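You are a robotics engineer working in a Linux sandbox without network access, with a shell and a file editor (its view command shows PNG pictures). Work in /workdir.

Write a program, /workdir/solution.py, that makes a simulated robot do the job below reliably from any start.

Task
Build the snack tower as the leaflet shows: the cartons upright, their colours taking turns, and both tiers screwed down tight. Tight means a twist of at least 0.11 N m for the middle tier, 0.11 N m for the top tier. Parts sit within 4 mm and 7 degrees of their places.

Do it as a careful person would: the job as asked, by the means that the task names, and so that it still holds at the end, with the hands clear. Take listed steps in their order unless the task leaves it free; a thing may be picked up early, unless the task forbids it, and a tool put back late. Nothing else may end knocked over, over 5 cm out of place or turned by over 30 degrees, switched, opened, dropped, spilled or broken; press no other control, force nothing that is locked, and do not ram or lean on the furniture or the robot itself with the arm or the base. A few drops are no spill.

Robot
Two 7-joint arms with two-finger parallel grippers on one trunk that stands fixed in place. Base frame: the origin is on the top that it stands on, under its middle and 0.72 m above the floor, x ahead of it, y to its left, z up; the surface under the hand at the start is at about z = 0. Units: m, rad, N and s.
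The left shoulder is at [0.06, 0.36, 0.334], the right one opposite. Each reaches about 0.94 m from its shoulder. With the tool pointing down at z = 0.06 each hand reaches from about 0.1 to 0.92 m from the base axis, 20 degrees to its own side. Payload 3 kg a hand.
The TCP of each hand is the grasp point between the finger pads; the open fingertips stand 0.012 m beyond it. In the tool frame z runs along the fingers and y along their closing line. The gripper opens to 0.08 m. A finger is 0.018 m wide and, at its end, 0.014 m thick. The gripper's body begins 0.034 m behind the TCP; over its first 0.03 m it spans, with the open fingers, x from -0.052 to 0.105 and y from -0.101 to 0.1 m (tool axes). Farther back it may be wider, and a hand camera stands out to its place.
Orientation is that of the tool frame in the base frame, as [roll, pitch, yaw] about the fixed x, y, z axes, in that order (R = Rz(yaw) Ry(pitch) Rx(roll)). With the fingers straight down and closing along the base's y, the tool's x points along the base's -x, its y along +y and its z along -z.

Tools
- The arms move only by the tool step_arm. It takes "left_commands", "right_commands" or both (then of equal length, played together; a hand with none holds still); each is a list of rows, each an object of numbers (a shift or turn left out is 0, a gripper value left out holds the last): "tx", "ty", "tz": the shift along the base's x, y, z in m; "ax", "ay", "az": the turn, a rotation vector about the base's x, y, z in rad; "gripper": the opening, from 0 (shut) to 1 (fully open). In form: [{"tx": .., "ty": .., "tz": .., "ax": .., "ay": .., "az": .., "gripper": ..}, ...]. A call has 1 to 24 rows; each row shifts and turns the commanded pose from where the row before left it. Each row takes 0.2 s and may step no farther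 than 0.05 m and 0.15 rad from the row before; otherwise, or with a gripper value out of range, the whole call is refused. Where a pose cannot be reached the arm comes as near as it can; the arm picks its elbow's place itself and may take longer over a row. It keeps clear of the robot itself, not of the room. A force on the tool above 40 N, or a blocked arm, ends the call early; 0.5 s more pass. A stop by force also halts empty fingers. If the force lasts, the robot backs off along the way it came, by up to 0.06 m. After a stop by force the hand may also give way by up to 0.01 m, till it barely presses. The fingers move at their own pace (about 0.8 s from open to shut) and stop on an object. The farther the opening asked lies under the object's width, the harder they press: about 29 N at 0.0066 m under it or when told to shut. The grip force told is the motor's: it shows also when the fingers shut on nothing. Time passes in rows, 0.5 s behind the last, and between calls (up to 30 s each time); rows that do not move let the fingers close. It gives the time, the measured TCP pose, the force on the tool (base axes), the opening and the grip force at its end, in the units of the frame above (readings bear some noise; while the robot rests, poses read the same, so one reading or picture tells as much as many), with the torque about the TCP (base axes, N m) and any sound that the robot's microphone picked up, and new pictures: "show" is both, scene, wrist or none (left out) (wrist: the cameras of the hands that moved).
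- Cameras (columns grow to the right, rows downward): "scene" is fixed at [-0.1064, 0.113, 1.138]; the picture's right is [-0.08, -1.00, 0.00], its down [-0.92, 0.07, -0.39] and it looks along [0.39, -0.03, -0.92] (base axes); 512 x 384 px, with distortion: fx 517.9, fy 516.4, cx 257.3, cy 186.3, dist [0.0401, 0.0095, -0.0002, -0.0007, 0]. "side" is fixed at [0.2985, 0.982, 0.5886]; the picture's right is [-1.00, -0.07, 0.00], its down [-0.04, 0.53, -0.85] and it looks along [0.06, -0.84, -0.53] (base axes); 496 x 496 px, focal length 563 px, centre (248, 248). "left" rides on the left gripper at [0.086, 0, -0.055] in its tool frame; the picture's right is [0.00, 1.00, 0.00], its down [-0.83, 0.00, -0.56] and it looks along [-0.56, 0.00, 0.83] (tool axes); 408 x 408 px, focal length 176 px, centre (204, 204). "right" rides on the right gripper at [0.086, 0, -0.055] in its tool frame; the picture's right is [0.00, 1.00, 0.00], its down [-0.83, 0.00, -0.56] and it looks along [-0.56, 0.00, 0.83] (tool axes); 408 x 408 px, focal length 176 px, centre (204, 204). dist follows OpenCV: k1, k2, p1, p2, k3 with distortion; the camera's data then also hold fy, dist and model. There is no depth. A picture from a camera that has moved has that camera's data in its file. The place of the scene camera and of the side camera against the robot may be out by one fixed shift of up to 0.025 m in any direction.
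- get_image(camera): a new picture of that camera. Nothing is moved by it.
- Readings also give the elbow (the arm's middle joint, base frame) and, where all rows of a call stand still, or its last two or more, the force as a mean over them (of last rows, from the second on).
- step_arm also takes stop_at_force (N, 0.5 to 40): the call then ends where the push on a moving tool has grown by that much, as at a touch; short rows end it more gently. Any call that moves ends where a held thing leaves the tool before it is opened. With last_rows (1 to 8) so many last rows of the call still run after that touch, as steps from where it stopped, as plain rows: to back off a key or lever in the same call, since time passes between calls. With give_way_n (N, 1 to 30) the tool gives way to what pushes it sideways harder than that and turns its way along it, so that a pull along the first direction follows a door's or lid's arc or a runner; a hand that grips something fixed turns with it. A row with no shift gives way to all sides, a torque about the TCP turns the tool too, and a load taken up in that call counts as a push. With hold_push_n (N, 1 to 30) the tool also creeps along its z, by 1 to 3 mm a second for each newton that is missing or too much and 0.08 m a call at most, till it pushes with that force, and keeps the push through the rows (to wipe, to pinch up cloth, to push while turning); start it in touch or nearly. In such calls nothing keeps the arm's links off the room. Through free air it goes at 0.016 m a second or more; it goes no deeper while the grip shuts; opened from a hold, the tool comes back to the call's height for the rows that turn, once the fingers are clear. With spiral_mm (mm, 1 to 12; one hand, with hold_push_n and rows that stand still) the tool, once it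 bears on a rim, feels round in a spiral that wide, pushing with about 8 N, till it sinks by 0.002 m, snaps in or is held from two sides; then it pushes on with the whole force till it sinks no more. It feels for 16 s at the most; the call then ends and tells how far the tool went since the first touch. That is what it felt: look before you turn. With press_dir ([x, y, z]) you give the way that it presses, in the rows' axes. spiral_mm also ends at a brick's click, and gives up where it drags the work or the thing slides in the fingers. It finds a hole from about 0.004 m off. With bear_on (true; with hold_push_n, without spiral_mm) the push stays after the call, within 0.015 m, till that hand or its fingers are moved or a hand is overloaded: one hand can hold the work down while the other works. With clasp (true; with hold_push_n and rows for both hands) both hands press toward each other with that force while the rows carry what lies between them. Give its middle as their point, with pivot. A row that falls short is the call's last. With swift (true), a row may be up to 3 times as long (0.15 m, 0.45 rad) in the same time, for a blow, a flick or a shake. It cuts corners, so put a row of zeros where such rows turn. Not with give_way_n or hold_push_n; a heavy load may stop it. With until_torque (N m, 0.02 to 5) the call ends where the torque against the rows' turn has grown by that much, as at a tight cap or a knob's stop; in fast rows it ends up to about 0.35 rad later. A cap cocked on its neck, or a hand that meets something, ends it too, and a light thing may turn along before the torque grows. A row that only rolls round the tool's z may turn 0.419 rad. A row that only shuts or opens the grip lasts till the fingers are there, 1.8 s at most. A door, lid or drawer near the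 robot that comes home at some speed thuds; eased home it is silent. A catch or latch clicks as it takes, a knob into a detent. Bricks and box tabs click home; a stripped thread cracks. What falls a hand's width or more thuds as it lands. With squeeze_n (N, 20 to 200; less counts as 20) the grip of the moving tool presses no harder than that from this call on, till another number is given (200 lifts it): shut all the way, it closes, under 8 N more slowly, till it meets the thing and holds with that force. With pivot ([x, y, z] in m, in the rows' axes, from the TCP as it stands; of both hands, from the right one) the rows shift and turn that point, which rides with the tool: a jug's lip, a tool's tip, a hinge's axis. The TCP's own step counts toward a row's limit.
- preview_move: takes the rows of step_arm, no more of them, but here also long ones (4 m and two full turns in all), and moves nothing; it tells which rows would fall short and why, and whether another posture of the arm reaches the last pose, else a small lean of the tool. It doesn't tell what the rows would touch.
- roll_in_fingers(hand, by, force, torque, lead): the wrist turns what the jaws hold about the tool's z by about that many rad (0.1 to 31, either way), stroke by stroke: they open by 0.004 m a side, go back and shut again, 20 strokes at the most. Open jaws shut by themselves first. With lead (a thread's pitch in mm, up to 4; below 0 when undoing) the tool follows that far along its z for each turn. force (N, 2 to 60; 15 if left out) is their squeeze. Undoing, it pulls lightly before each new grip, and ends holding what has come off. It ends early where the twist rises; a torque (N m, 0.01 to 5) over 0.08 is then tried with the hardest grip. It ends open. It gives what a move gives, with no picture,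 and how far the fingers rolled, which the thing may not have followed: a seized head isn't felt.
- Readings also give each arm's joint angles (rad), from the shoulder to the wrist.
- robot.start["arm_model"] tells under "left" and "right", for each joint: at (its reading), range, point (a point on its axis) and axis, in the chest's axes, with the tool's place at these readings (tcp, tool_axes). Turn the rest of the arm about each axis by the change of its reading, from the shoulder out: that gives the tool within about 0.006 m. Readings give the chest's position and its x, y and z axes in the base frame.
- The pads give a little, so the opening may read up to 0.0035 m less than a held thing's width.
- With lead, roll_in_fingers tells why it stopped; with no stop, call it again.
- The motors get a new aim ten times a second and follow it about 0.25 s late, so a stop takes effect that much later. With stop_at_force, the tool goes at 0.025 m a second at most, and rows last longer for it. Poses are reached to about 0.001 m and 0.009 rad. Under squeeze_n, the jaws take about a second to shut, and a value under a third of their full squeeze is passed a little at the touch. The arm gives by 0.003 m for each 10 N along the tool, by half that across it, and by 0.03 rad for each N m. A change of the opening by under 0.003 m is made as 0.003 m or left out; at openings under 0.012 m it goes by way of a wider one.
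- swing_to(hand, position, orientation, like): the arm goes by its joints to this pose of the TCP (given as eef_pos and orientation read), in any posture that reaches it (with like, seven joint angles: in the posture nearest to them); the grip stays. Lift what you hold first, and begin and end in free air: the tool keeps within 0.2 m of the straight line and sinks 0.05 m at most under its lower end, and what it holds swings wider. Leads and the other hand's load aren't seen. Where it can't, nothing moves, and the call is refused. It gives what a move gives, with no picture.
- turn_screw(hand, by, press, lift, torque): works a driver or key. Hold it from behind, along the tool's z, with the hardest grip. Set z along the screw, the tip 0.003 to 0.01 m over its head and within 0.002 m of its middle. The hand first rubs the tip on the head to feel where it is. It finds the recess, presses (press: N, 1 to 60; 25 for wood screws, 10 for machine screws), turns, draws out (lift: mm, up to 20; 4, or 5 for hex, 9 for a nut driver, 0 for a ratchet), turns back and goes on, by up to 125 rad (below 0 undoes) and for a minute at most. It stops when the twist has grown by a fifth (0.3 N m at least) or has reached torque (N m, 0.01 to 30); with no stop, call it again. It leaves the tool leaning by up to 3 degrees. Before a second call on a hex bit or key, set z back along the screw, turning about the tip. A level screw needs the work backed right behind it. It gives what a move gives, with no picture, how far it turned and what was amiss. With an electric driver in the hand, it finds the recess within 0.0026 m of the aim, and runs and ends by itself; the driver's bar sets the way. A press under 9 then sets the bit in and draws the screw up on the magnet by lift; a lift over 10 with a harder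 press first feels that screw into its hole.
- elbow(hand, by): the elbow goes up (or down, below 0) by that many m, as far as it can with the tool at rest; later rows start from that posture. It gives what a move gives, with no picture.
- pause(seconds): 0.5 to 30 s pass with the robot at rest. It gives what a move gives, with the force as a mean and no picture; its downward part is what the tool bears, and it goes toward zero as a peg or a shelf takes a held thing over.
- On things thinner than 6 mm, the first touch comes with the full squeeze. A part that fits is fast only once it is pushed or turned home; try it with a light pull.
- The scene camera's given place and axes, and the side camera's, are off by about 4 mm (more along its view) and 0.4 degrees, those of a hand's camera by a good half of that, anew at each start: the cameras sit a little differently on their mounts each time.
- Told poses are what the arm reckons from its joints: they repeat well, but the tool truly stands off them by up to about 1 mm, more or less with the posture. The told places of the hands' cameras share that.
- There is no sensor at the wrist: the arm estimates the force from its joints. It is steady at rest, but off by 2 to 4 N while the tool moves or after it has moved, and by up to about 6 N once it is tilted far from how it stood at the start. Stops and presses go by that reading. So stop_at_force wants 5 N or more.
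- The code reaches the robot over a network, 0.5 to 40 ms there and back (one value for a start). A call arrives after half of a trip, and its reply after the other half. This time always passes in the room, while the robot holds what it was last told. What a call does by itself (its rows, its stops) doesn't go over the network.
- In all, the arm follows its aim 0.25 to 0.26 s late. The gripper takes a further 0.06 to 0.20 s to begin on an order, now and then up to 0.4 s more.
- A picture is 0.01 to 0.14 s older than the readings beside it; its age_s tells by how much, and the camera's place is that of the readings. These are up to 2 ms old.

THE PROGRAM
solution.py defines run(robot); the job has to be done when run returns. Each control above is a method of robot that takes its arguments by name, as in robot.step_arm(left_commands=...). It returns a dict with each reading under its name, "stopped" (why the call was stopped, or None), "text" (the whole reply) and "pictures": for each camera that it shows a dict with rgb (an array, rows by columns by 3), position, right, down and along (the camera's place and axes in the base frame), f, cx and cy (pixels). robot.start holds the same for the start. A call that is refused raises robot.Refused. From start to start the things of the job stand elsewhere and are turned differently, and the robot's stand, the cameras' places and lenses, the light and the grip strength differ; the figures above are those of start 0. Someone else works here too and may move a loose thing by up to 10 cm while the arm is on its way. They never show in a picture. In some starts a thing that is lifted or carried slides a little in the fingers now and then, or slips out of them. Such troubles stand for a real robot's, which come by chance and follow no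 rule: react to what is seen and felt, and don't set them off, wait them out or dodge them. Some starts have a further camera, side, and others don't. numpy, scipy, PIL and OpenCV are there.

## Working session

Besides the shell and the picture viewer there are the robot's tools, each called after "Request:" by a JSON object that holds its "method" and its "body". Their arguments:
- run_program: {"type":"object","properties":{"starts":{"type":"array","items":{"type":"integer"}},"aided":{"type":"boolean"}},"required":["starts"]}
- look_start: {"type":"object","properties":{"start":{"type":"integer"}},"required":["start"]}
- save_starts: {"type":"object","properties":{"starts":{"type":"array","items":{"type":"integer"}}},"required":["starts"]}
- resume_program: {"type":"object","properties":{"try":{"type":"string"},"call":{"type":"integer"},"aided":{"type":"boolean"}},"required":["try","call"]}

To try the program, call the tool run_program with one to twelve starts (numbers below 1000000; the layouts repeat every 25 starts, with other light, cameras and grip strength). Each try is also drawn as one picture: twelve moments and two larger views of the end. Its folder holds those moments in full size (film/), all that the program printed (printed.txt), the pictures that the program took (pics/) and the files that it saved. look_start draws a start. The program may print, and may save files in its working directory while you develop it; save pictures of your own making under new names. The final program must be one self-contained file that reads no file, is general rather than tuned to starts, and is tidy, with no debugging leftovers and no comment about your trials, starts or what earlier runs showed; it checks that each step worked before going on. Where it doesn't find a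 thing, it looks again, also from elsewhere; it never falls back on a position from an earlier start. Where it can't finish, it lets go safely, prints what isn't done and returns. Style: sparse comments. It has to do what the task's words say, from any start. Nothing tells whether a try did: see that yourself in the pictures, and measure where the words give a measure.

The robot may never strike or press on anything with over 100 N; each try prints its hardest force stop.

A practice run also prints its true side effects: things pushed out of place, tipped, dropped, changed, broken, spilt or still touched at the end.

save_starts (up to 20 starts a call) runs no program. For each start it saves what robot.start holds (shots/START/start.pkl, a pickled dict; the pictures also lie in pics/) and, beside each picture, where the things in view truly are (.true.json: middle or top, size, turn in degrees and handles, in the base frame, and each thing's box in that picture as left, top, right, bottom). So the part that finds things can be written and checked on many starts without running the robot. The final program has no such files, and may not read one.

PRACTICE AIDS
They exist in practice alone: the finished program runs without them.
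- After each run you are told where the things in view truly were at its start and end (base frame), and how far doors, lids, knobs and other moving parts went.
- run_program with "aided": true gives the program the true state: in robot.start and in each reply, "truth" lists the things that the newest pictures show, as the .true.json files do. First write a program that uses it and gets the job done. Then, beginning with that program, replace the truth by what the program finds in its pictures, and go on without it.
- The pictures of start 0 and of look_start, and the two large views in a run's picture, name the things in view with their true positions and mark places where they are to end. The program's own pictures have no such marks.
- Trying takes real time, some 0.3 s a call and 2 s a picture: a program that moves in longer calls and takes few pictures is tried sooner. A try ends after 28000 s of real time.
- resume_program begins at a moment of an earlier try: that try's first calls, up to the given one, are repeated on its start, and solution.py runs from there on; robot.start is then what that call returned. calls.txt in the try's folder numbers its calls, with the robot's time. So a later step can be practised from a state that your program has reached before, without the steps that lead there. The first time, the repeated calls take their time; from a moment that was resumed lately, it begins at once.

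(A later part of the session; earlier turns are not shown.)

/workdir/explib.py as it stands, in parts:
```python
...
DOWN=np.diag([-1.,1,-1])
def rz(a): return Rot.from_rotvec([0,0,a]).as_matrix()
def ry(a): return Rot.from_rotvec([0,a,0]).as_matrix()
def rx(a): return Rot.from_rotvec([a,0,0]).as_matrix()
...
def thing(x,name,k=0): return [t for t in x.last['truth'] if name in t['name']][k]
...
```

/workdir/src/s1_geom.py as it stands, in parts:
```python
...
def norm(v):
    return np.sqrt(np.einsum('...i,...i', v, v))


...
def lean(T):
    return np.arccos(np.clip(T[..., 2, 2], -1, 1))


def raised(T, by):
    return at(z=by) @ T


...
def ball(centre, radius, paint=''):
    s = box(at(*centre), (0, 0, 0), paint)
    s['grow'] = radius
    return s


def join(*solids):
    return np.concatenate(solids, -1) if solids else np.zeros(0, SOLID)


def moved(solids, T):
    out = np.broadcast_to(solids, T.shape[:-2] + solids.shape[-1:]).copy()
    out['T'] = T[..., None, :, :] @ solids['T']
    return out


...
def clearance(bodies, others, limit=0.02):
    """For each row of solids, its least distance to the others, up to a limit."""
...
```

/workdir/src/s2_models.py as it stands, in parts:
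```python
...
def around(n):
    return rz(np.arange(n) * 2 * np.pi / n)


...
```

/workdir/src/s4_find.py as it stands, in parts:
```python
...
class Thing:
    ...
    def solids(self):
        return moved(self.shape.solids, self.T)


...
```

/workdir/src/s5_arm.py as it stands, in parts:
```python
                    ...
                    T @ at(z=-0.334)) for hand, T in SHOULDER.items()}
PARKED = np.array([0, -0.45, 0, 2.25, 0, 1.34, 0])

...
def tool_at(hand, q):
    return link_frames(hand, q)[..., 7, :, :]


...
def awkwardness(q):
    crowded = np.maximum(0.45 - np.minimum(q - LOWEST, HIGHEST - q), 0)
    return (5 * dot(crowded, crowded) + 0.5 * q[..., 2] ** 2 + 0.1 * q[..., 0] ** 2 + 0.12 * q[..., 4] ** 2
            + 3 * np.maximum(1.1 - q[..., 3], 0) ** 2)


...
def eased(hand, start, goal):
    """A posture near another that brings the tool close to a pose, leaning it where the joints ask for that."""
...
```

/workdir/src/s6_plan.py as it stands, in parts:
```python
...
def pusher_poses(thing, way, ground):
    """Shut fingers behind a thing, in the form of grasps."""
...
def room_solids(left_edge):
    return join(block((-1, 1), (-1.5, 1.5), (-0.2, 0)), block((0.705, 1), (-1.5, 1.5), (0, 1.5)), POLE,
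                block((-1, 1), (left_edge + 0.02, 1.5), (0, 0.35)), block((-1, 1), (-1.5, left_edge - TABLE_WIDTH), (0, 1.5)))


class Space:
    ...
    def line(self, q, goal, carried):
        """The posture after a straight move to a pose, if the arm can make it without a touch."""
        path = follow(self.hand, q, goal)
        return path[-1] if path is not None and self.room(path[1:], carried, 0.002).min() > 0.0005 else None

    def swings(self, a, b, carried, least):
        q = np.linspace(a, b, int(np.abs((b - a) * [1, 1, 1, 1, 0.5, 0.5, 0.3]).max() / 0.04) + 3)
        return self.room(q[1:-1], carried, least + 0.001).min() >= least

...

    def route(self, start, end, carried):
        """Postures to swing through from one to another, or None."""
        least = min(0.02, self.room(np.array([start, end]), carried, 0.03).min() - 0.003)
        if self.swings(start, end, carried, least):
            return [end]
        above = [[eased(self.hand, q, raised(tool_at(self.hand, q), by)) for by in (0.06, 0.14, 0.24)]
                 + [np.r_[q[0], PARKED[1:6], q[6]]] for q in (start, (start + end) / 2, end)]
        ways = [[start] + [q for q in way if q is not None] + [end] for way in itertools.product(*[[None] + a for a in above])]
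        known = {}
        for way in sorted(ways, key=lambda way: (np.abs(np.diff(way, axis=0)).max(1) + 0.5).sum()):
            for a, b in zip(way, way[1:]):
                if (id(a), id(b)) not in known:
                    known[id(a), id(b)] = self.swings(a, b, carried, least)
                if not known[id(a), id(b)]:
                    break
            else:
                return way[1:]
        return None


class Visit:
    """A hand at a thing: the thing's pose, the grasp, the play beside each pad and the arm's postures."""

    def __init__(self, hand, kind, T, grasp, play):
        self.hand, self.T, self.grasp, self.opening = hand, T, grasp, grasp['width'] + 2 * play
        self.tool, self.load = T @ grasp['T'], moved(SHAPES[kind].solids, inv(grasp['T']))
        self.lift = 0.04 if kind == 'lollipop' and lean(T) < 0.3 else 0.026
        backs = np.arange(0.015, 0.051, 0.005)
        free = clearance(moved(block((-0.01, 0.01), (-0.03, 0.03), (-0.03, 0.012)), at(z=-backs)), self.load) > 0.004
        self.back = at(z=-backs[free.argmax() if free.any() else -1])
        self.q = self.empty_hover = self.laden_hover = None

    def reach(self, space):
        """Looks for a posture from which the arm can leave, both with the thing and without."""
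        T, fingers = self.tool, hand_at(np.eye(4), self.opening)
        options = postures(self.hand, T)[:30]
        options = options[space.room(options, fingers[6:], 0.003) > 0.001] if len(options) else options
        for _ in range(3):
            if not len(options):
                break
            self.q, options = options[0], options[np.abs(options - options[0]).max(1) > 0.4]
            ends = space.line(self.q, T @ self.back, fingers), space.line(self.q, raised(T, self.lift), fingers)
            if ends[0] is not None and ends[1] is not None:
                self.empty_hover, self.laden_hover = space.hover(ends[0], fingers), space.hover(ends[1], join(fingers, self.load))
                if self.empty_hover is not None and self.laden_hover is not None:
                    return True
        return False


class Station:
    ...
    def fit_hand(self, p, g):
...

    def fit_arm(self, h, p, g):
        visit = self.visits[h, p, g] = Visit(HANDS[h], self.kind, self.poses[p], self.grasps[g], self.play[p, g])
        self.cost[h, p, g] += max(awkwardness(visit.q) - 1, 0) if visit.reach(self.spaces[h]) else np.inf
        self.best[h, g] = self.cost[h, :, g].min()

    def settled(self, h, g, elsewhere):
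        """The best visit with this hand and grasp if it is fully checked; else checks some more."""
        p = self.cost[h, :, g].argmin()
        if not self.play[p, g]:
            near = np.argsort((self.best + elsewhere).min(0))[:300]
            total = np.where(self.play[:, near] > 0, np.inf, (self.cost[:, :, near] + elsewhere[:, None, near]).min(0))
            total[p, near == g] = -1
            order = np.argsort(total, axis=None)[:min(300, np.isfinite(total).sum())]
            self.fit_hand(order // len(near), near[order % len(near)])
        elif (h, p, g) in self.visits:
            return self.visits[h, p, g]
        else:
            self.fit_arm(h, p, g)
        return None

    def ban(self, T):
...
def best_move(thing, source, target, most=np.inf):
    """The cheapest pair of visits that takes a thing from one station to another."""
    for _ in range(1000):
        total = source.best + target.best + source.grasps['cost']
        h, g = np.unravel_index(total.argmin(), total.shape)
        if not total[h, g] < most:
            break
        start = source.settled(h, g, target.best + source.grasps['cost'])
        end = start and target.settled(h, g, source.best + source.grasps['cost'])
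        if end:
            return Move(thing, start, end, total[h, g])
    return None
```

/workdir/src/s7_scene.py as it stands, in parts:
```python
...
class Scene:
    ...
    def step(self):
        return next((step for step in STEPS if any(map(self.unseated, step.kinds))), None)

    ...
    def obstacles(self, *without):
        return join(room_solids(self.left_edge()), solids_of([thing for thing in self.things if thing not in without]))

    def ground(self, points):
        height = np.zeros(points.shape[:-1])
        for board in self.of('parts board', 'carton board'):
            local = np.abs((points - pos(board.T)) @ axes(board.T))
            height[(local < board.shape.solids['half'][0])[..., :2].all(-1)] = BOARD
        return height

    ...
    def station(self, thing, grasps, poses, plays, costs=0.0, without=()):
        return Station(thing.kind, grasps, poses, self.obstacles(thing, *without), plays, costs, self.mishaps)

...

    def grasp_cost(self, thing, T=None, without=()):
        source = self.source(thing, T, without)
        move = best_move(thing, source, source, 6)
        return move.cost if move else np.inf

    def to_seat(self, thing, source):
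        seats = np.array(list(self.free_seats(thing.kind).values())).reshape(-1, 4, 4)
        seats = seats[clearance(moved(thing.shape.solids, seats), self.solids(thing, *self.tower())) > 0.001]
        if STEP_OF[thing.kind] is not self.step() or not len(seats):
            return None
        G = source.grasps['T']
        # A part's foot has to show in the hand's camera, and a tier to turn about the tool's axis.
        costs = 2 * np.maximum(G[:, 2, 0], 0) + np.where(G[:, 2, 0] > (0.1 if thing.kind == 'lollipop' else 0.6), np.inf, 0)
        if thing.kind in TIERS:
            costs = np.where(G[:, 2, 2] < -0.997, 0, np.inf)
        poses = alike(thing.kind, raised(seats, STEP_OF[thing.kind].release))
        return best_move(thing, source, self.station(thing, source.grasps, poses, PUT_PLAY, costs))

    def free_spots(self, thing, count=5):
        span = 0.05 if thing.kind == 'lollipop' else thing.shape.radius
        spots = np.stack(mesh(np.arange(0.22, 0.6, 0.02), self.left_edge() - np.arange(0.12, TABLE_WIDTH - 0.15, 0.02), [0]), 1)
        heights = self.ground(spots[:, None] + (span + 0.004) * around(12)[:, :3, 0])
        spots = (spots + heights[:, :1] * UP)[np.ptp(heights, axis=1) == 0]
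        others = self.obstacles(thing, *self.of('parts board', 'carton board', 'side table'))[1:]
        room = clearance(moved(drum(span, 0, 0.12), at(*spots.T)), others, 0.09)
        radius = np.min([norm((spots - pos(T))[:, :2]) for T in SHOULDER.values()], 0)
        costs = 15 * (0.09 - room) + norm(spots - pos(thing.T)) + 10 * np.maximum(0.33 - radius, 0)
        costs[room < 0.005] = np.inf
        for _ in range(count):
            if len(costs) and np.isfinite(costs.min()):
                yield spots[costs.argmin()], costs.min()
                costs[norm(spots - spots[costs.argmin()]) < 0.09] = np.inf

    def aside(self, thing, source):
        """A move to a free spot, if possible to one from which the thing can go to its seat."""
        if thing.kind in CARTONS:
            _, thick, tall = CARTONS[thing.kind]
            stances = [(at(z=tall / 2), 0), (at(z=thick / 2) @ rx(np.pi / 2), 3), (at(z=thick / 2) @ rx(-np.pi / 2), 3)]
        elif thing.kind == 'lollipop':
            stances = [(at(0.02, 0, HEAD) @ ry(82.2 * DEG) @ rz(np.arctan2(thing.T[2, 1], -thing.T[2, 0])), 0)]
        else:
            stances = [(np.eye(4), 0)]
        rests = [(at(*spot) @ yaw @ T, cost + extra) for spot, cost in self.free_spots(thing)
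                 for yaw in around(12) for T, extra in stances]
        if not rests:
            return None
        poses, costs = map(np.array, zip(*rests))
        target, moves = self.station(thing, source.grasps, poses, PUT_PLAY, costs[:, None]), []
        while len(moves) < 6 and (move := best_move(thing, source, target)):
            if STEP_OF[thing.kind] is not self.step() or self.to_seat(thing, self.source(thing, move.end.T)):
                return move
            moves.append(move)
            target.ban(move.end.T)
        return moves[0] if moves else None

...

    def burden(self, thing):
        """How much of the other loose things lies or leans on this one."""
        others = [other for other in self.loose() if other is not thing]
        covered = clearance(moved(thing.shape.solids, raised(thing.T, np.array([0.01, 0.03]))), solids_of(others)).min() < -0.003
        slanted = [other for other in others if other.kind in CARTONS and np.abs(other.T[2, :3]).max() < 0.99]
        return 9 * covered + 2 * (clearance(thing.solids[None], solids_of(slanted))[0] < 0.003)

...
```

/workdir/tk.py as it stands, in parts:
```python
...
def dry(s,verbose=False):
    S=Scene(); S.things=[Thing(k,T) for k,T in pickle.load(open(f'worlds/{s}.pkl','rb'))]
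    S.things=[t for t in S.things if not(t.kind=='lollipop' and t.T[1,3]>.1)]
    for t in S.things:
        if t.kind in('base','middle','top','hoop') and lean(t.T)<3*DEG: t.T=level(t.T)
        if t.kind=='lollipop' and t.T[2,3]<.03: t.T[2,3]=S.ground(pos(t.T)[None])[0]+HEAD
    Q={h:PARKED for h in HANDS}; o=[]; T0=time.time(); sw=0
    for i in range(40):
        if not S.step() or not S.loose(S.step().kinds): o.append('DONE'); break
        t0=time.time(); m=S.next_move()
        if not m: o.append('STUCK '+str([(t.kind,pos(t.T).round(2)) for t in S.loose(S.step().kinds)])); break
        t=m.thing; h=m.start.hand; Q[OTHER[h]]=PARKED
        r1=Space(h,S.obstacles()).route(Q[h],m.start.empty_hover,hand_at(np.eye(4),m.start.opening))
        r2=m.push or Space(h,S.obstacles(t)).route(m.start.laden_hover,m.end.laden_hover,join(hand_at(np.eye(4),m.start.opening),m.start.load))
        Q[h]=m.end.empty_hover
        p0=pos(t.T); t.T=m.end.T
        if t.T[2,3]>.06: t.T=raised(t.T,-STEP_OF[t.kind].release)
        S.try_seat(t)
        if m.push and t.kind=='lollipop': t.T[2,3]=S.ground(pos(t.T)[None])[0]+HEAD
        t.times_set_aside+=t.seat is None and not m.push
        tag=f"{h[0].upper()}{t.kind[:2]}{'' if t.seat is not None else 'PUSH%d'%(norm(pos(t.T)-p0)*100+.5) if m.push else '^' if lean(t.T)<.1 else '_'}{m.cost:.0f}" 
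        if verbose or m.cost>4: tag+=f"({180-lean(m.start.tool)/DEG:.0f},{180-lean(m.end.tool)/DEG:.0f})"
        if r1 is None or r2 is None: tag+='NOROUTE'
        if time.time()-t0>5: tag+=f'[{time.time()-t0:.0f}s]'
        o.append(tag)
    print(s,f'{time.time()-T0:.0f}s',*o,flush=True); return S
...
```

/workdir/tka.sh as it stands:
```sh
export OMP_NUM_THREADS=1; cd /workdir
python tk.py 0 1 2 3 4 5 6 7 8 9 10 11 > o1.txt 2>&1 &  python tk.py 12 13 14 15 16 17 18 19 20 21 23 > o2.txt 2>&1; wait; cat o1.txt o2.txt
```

View /workdir/v/a.png

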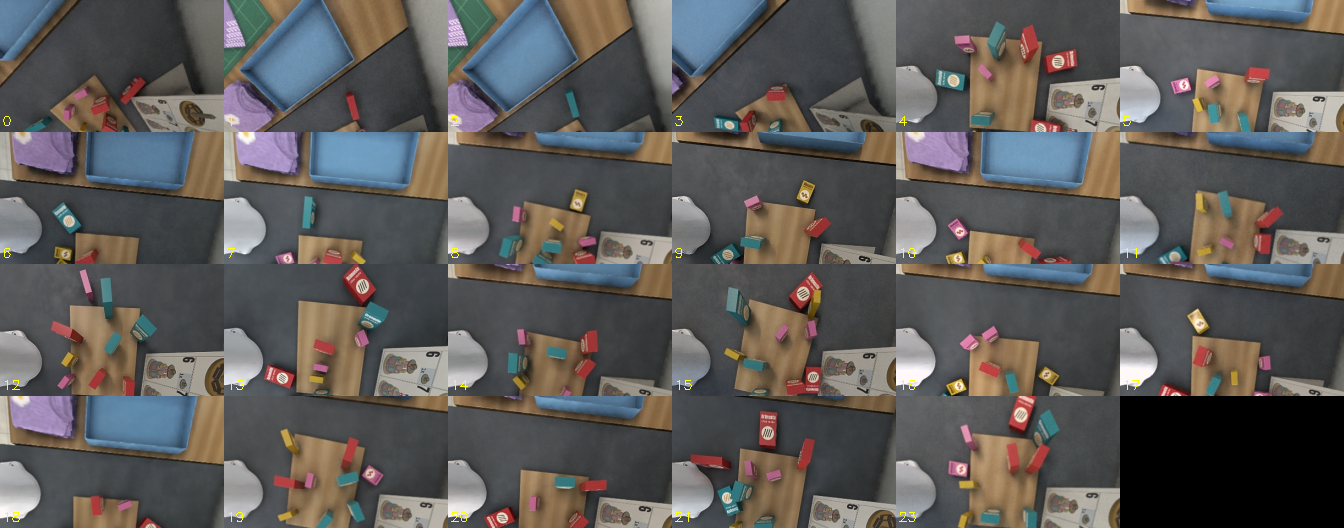

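```bash
cd /workdir && cat > ed.py <<'E'
import glob
def rep(a,b,n=1):
    hits=[f for f in sorted(glob.glob('/workdir/src/s*.py')) if a in open(f).read()]
    assert len(hits)==1,(a,hits)
    s=open(hits[0]).read(); assert n==0 or s.count(a)==n,(a,s.count(a))
    open(hits[0],'w').write(s.replace(a,b))
def between(a,z,b):
    hits=[f for f in sorted(glob.glob('/workdir/src/s*.py')) if a in open(f).read()]
    assert len(hits)==1,(a,hits)
    s=open(hits[0]).read(); assert s.count(a)==1; i=s.index(a); j=s.index(z,i+1) if z else len(s)
    open(hits[0],'w').write(s[:i]+b+s[j:])
E
python - <<'E'
from ed import *
rep("(left_edge + 0.02, 1.5), (0, 0.35))","(left_edge + 0.015, 1.5), (0, 0.1))")
rep("PARKED = np.array([0, -0.45, 0, 2.25, 0, 1.34, 0])","PARKED, READY = np.array([0, -0.65, 0, 1.85, 0, 1.6, 0]), np.array([0, -0.4, 0, 2.35, 0, 1.2, 0])")
rep("np.r_[q[0], PARKED[1:6], q[6]]","np.r_[q[0], READY[1:6], q[6]]")
between("            _, thick, tall =","        elif thing.kind == 'lollipop':\n            stances","""            stances = [(raised(T, np.abs(T[2, :3]) @ CARTONS[thing.kind] / 2), 2 * lean(T))
                       for T in (np.eye(4), *(rx(np.pi / 2) @ around(4)))]
""")
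E
timeout 570 bash tka.sh
```

```text
0 20s Lre0 Lte0 Lre0 Rte0 Lte^4 Lte0 Lre_4 Lre_3 Rye^1 Lmi^1 Lmi^1 Lmi^1 Lre_3 Lre_3 Lre_3 Lre_3 Lre_3 Lre_3 Lre_3 Lre_3 Lre_3 Lre_3 Lre_3 Lre_3 Lre_3 Lre_3 Lre_3 Lre_3 Lre_3 Lre_3 Lre_3 Lre_3 Lre_3 Lre_3 Lre_3 Lre_3 Lre_3 Lre_3 Lre_3 Lre_3
1 6s Lre0 Rte0 Rte0 Rre0 Rte_4 Lte2 Lre_3 Lre3 Rho0 Lmi0 Lpi0 Lye0 Rye0 Rpi1 Rto0 Rlo2 Rlo3 RloPUSH53 Rlo1 DONE
2 8s Rre1 Rre0 Rte0 Lre0 Lte0 Lte_3 Lte^1 Lte0 Rho0 Lmi0 Rpi0 Lpi0 Rye0 Rye2NOROUTE Rto0 Rlo2 Rlo2 Rlo_2NOROUTE Rlo4 DONE
3 41s Lre0 Lte0 Lte0 Rre0 Lre0 Lte2 Rho0 Lmi0 Lye0 Lye0 Rpi1 Rpi_5(2,0) Lpi3 Rto0 LloPUSH53[14s] Llo2 RloPUSH52 Llo2 LloPUSH83 LloPUSH33[15s] Rlo5(10,93) DONE
4 14s Lre1 Lre0 Lte0 Rte0 Lre_4 Lre^2 Lre0 Lpi^1 Lte_6(40,40) Lte^2 Lte0 Rho0 Lmi0 Lpi0 Lpi1 Rye_4 Lye1 Rye_5(10,10) Lye4(10,80)NOROUTE Rto0 Rlo2 Llo4(0,82) LloPUSH124(20,20) Rlo2NOROUTE DONE
5 34s Lre0 Lte0 Rre0 Lte0 Rte0 Lre^2 Lre1 Rho0 Lmi0 Rye0 Rye1 Lpi1 Lpi_5(10,10) Lpi^3 Lpi0 Rto0 Rlo1 Rlo3 LloPUSH34[25s] Llo2 DONE
6 14s Lre0 Lte0 Lre0 Rre0 Lte_5(10,10) Lte2 Lte^3 Lte0 Rho0 Lmi0 Rpi0 Lpi_4(9,10)[6s] Rpi^2 Lpi0 Rye_6(21,20) Lye2 Rye3 Rto0 Rlo1 Rlo_5(20,34) Llo1 DONE
7 7s Lte0 Lre0 Lre2 Lre0 Lte_4(10,10) Lte^1 Lte0 Rte_6(24,0) Rte5(20,70) Rho0 Lmi0 Lye0 Rpi0 Rye1 Rpi3 Rto0 Rlo2 Rlo2NOROUTE Rlo_2 Rlo3 DONE
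8 21s Lre0 Lre0 Rre0 Lte0 Lte0 Rte1 Rho0 Lmi0 Lye0 Lye2 Lpi1 Lpi1 Rto0 Rlo2 LloPUSH53[6s] Llo2 RloPUSH33 Rlo_2 Rlo3 DONE
9 22s Lte1 Lre0 Lre2 Rte0 Rte_7(10,10) Lte2 Lre^2 Lre0 Rho0 Rmi0 Lye0 Lye2 Lpi1 Lpi^2[6s] Lpi0 Rto0 Rlo1 Rlo6(20,70) RloPUSH123[5s] Rlo2 DONE
10 24s Rte1 Lre0 Rte0 Lre0 Rte_4 Lte^2 Lte0 Lre_3 Lre^2 Lre0 Rho0 Lmi0 Rye0 Lpi2 Rpi_5(20,20) Lpi2 Rye_4(10,10) Lye^2 Lye0 Rto0 Rlo1 Rlo1 RloPUSH34(28,28)[9s] Rlo4 DONE
11 21s Lre1 Lre0 Lre0 Rte0 Lte1 Lpi^3 Rte_8(10,10) Rte^3 Rte0 Rho0 Lmi0 Lpi0 Lpi0 Rye0 Lye1 Rto0 Rlo1 LloPUSH83[11s] Llo2 RloPUSH164 Rlo2 DONE
12 12s Lte0 Lre0 Lte0 Rre0 Lte0 Lre1 Rho0 Lmi0 Lpi1 Rpi0 Rye1 Rye_5(10,10) Rye_4(10,10) Lye2 Rto0 Llo3 Llo_2 Rlo1 RloPUSH53 Llo1 DONE
13 8s Lte0 Rte0 Lre0 Rte^5(25,90) Rte0 Rre_5(10,10) Lre3 Lre^2 Lre0 Rho0 Lmi0 Lpi0 Rye0 Rpi1 Lye_4(1,0) Lye2 Rto0 Llo2 Rlo1 Llo_4 Rlo2 DONE
14 5s Lre1 Lre0 Lre0 Rte0 Lte0 Rte0 Rho0 Lmi0 Lpi0 Rye0 Rye0 Rpi1NOROUTE Rto0 Rlo1 Rlo1 Rlo4(0,82) DONE
15 5s Lre0 Rte0 Lte0 Lte1 Lye^0 Lre^2 Lre0 STUCK [('red', array([0.48, 0.33, 0.01]))]
16 23s Lre0 Lre0 Lte0 Lre0 Lte0 Rte_4(1,0) Lte4(50,40) Rho0 Lmi0 Lpi1 Lpi1 Lye_4(1,0) Lye2 Rye_5(10,10) Lye3 Rto0 Llo_3 Llo1 RloPUSH54(20,20)NOROUTE[5s] Rlo1 RloPUSH204(40,40)[10s] Llo2 DONE
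17 16s Rte1 Rre0 Rte0 Rre0 Lte^3 Rte0 Rre_5(11,10) Lre3 Rho0 Rmi2 Lpi0 Lye0 Lpi4NOROUTE Lye_5(12,10)NOROUTE Lye4(30,60)NOROUTE Rto0 Rlo2 Rlo2 RloPUSH124(28,28)[5s] Rlo3 DONE
18 18s Lte0 Rre0 Rre0 Rte_4(24,20) Lte^2 Rte0 Rte_4(1,0) Lte^2 Lte0 Lre_4(31,30) Lre^2 Rre0 Rho0 Lmi0 Lye2 Lpi0 Lye0 Lpi0 Rto0 Rlo2 Rlo2 RloPUSH84[5s] Rlo4NOROUTE DONE
19 29s Lre0 Lte0 Lre0 Lte0 Rte0 Rre1 Rho0 Lmi0 Rye0 Lpi1 Lye1 Lpi_4(1,0) Lpi_4 Lpi^2 Lpi0 Rto0 Rlo1 Llo2 LloPUSH53[18s] Llo3 DONE
20 29s Rte1 Lre0 Lre0 Rte0 Lte0 Lye^1 Rre_6(20,20) Lre_4(0,0) Lpi^1 Lre_4(0,0) Lre_4(0,0) Lre_4(0,0) Lre_4(0,0) Lre_4(0,0) Lre_4(0,0) Lre_4(0,0) Lre_4(0,0) Lre_4(0,0) Lre_4(0,0) Lre_4(0,0) Lre_4(0,0) Lre_4(0,0) Lre_4(0,0) Lre_4(0,0) Lre_4(0,0) Lre_4(0,0) Lre_4(0,0) Lre_4(0,0) Lre_4(0,0) Lre_4(0,0) Lre_4(0,0) Lre_4(0,0) Lre_4(0,0) Lre_4(0,0) Lre_4(0,0) Lre_4(0,0) Lre_4(0,0) Lre_4(0,0) Lre_4(0,0) Lre_4(0,0)
21 25s Lre0 Lte0 Rte1 Lre_5(20,20) Lre^2 Lre0 Lre_4 Lre_4 Rye^1 Lte2 Rye^1 Lmi^2 Lre_5(0,0) Lre_5(0,0) Lre_5(0,0) Lre_5(0,0) Lre_5(0,0) Lre_5(0,0) Lre_5(0,0) Lre_5(0,0) Lre_5(0,0) Lre_5(0,0) Lre_5(0,0) Lre_5(0,0) Lre_5(0,0) Lre_5(0,0) Lre_5(0,0) Lre_5(0,0) Lre_5(0,0) Lre_5(0,0) Lre_5(0,0) Lre_5(0,0) Lre_5(0,0) Lre_5(0,0) Lre_5(0,0) Lre_5(0,0) Lre_5(0,0) Lre_5(0,0) Lre_5(0,0) Lre_5(0,0)
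23 7s Lte0 Lre0 Lte0 Lre0 Rte0 Lre_4 Lre^1 Lre0 Rho0 Lmi0 Rye0 Lpi0 Rye1 Lpi_5(11,10) Lpi6(50,40) Rto0 Rlo1 Llo2 Llo6(10,65)NOROUTE DONE
```

```bash
cd /workdir && python - <<'E'
from ed import *
between("    def fit_arm","    def ban",'''    def fit_arm(self, h, p, g):
        visit = self.visits[h, p, g] = Visit(HANDS[h], self.kind, self.poses[p], self.grasps[g], self.play[p, g])
        self.cost[h, p, g] += max(awkwardness(visit.q) - 1, 0) if visit.reach(self.spaces[h]) else np.inf
        visit.cost, self.best[h, g] = self.cost[h, p, g], self.cost[h, :, g].min()

    def settled(self, h, g, elsewhere):
        """Checks the most promising visit with this hand and grasp a step further; gives it once it has passed."""
        p = self.cost[h, :, g].argmin()
        if not self.play[p, g]:
            near = np.union1d(np.argsort((self.best + elsewhere).min(0))[:300], [g])
            total = np.where(self.play[:, near] > 0, np.inf, (self.cost[:, :, near] + elsewhere[:, None, near]).min(0))
            total[p, near == g] = -1
            order = np.argsort(total, axis=None)[:min(300, np.isfinite(total).sum())]
            self.fit_hand(order // len(near), near[order % len(near)])
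            return None
        if (h, p, g) not in self.visits:
            self.fit_arm(h, p, g)
        return self.visits[h, p, g] if np.isfinite(self.cost[h, p, g]) else None

''')
rep("self.q = self.empty_hover = self.laden_hover = None","self.q = self.empty_hover = self.laden_hover = self.cost = None")
between("    for _ in range(1000):",None,'''    move = None
    for count in range(1000):
        total = source.best + target.best + source.grasps['cost']
        h, g = np.unravel_index(total.argmin(), total.shape)
        if not total[h, g] < (move.cost - 0.01 * count if move else most):
            break
        start = source.settled(h, g, target.best + source.grasps['cost'])
        end = start and target.settled(h, g, source.best + source.grasps['cost'])
        if end and (cost := start.cost + end.cost + source.grasps['cost'][g]) < (move.cost if move else most):
            move = Move(thing, start, end, cost)
    return move
''')
between("    def route","class Visit",'''    def route(self, start, end, carried):
        """Postures to swing through from one to another, or None."""
        least = min(0.02, self.room(np.array([start, end]), carried, 0.03).min() - 0.003)
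        if self.swings(start, end, carried, least):
            return [end]
        vias = [[eased(self.hand, q, raised(tool_at(self.hand, q), by)) for by in (0.06, 0.14, 0.24)]
                + [np.r_[q[0], READY[1:6], q[6]], np.r_[q[0], PARKED[1:4], q[4:]]] for q in (start, (start + end) / 2, end)]
        ways = [[start] + [q for q in way if q is not None] + [end] for way in itertools.product(*[[None] + v for v in vias])]
        ways.sort(key=lambda way: (np.abs(np.diff(way, axis=0)).max(1) + 0.5).sum() + 4 * tool_at(self.hand, np.array(way))[:, 2, 3].max())
        for margin in (least, min(least, 0.004)):
            known = {}
            for way in ways:
                for a, b in zip(way, way[1:]):
                    if (id(a), id(b)) not in known:
                        known[id(a), id(b)] = self.swings(a, b, carried, margin)
                    if not known[id(a), id(b)]:
                        break
                else:
                    return way[1:]
        return None


''')
rep('''    def grasp_cost(self, thing, T=None, without=()):
        source = self.source(thing, T, without)
        move = best_move(thing, source, source, 6)''','''    def grasp_cost(self, thing, T=None, without=(), most=7):
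        source = self.source(thing, T, without)
        move = best_move(thing, source, source, most)''')
between("    def aside","    def burden",'''    def rests(self, thing, grasps, upright=False):
        """A station of poses at free spots; lying ones cost more where the hand can't lean over their top end."""
        stances = [np.eye(4)]
        if thing.kind in CARTONS:
            stances += [] if upright else list(rx(np.pi / 2) @ around(4))
            stances = [raised(T, np.abs(T[2, :3]) @ CARTONS[thing.kind] / 2) for T in stances]
        if thing.kind == 'lollipop':
            stances = [at(0.02, 0, HEAD) @ ry(82.2 * DEG) @ rz(np.arctan2(thing.T[2, 1], -thing.T[2, 0]))]
        spots, costs = self.free_spots(thing)
        poses = (at(*spots.T)[:, None, None] @ around(12)[:, None] @ np.array(stances)).reshape(-1, 4, 4)
        leaning = at(*pos(poses).T) @ rz(np.arctan2(poses[:, 1, 2], poses[:, 0, 2])) @ at(0.03, 0, 0.03) @ ry(0.8) @ DOWN
        hemmed_in = clearance(moved(join(SHUT_HAND[6:], ball((0, 0, -0.24), 0.1)), leaning), self.obstacles(thing)) < 0.003
        reach = np.min([np.abs(norm(pos(leaning @ inv(FLANGE) - T)) - 0.5) for T in SHOULDER.values()], 0)
        costs = np.repeat(costs, 12 * len(stances)) + (lean(poses) > 1) * (3 + 4 * hemmed_in + 15 * np.maximum(reach - 0.1, 0))
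        return self.station(thing, grasps, poses, PUT_PLAY, costs[:, None])

    def aside(self, thing, source):
        """A move to a free spot, if possible to one from which the thing can go on toward its seat."""
        target, moves = self.rests(thing, source.grasps), []
        while len(moves) < 6 and (move := best_move(thing, source, target)):
            onward = self.source(thing, move.end.T)
            if STEP_OF[thing.kind] is not self.step() or self.to_seat(thing, onward, 4.5):
                return move
            moves.append((move, onward))
            target.ban(move.end.T)
        for move, onward in moves:
            if best_move(thing, onward, self.rests(thing, onward.grasps, upright=True)):
                return move
        return moves[0][0] if moves else None

    def push(self, thing):
        """A straight push with shut fingers to where the thing is easier to grasp."""
        best, lengths = Move(thing, None, None, 20), np.arange(1, 21) * 0.01
        for way in rz(np.arctan2(thing.T[1, 2], thing.T[0, 2])) @ around(24):
            poses = at(*(lengths[:, None] * way[:3, 0]).T) @ thing.T
            room = clearance(moved(thing.shape.solids[:1], raised(poses, 0.002)), self.obstacles(thing))
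            stops = [k for k in (2, 4, 7, 11, 15, 19) if (room > -np.minimum(0.05 * lengths, 0.003) - 0.001)[:k + 1].all()]
            pushers = pusher_poses(thing, way, self.ground(pos(thing.T)[None])[0]) if stops else []
            source = len(pushers) and self.station(thing, pushers, thing.T[None], PUSH_PLAY)
            if not source or not best_move(thing, source, source):
                continue
            for k in stops:
                move = best_move(thing, source, self.station(thing, pushers, poses[k:k + 1], PUSH_PLAY), best.cost - 15 * lengths[k])
                if move and source.spaces[HANDS.index(move.end.hand)].line(move.start.q, move.end.tool, SHUT_HAND) is not None:
                    cost = move.cost + 15 * lengths[k]
                    open_air = clearance(ball(pos(raised(poses[k], 0.1)), 0)[None], source.solids, 0.1)[0]
                    cost += min(self.grasp_cost(thing, poses[k], most=min(7, best.cost - cost)), 13 - 60 * open_air)
                    best = min(best, move._replace(cost=cost, push=True), key=lambda move: move.cost)
        return best if best.push else None

''')
between("        costs[room < 0.005]","    def rests",'''        costs, chosen = costs + 50 * (room < 0.005), []
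        for k in np.argsort(costs):
            if len(chosen) < count and (norm(spots[chosen] - spots[k]) > 0.09).all():
                chosen.append(k)
        return spots[chosen], np.where(costs < 50, costs, np.inf)[chosen]

''')
rep("def free_spots(self, thing, count=5)","def free_spots(self, thing, count=7)")
rep("def to_seat(self, thing, source):","def to_seat(self, thing, source, most=np.inf):")
rep("source.grasps, poses, PUT_PLAY, costs))","source.grasps, poses, PUT_PLAY, costs), most)")
E
sed -i 's/range(40)/range(32)/' tk.py; timeout 570 bash tka.sh | sed -E 's/ [LR][a-z]{2}[01]\b//g'
```

```text
0 9s Lte^4 Lre_3 Lre^1 Rye1NOROUTE Llo3 RloPUSH33 RloPUSH34 Llo2 DONE
1 6s Rte_4 Lte2 Lre_4 Lre3 Rlo2 Rlo3 RloPUSH53 DONE
2 5s Lte_3 Rye2 Rlo2 Rlo2 Rlo_5(10,4) Rlo2 DONE
3 21s Lte2 Rpi_4(2,0) Lpi3 RloPUSH53 Llo2 RloPUSH53 Rlo2 LloPUSH54 LloPUSH34[7s] Rlo5(10,93) DONE
4 18s Lre_4(11,10) Lre^1 Lpi^1 Lte_6(20,20) Lte4 Rye_4 Rye_4(10,10) Lye4(10,80)NOROUTE Rlo2 Llo4(0,82) LloPUSH125(44,44) Rlo2 DONE
5 14s Lre^2 Lpi_5(10,10) Rpi^2 Rlo3 LloPUSH34[6s] Llo2 DONE
6 13s Lte_5(10,10) Lte2 Lte^3 Lpi_4(9,10)[7s] Rpi^2 Rye_5(21,20) Lye2 Rye3 Rlo_8(20,34) DONE
7 8s Lre2 Rte_5(0,0) Rte3 Rte_6(24,0) Lte^2 Rpi3 Rlo2 Rlo2 Rlo_5(10,11) Llo3 DONE
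8 14s Lye2 Rlo2 LloPUSH54 Llo2 RloPUSH33 Rlo_5(10,29) Rlo2 DONE
9 20s Lre2 Rte_7(10,10) Lte2 Lre^2 Lye2 Lpi^2[6s] Rlo6(20,70) RloPUSH124(20,20) Rlo2 DONE
10 20s Rte_4 Lte^1 Lre_3 Lre^1 Lpi2 Rpi_5(20,20) Lpi2 Rye_4(10,10) Lye^2 RloPUSH34(44,44)[6s] Rlo2 DONE
11 12s Lpi^3 Rte_8(10,10) Lte2 LloPUSH124(20,20) RloPUSH126(40,40) Rlo2 DONE
12 8s Rye_5(10,10) Lye2 Llo3 Llo_5(20,20) RloPUSH53 DONE
13 10s Rte^5(25,90) Rre_5(10,10) Lre^2 Lre^2 Lye_4(1,0) Lye2 Llo2 Llo_7(30,30) Rlo2 DONE
14 5s Rlo4(0,82) DONE
15 61s LrePUSH511(20,20) LrePUSH39(0,0) LrePUSH39(0,0) LrePUSH39(0,0) LrePUSH39(0,0) LrePUSH39(0,0) LrePUSH39(0,0) LrePUSH39(0,0) LrePUSH39(0,0) LrePUSH39(0,0) LrePUSH39(0,0) LrePUSH39(0,0) LrePUSH39(0,0) LrePUSH39(0,0) LrePUSH39(0,0) LrePUSH39(0,0) LrePUSH39(0,0) LrePUSH39(0,0) LrePUSH39(0,0) LrePUSH39(0,0) LrePUSH39(0,0) LrePUSH39(0,0) LrePUSH39(0,0) LrePUSH39(0,0) LrePUSH39(0,0) LrePUSH39(0,0) LrePUSH39(0,0) LrePUSH39(0,0)
16 18s Rte_4(1,0) Lte4(50,40) Lye_4 Lye2 Rye_5(10,10) Lye3 Llo_6(0,8) RloPUSH35(28,28)[6s] Rlo2 LloPUSH125(20,20) Llo2 DONE
17 14s Lte^3 Rre_5(11,10) Lre2 Rmi2 Lpi4NOROUTE Lye_5(12,10)NOROUTE Lye4 Rlo2 Rlo2 RloPUSH85(44,44) Llo2 DONE
18 20s Rte_5(24,20) Lte2 Rte_4 Rte^2 Lre_5(9,10) Lre^2 Lye2 Rlo2 Rlo2 RloPUSH84(20,20)[6s] Rlo4NOROUTE DONE
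19 14s Lpi_4(10,10) Lpi^2 Llo2 LloPUSH33[6s] Llo3 DONE
20 16s Lye^1 Rre_7(20,20) Rre3 Rlo2 Rlo2 LloPUSH34[11s] Llo2 DONE
21 15s Lre_6(20,20) Lre_4(0,0) Lre2 Rye^1 Lte2 RloPUSH314(28,28) RloPUSH510(20,20) Llo_7(40,39) RloPUSH56(44,44) Rlo2 RloPUSH53 Llo2 DONE
23 5s Lre_4 Lre3 Lpi_5(11,10) Lpi4(50,40) Llo2 Llo6(10,65) DONE
```

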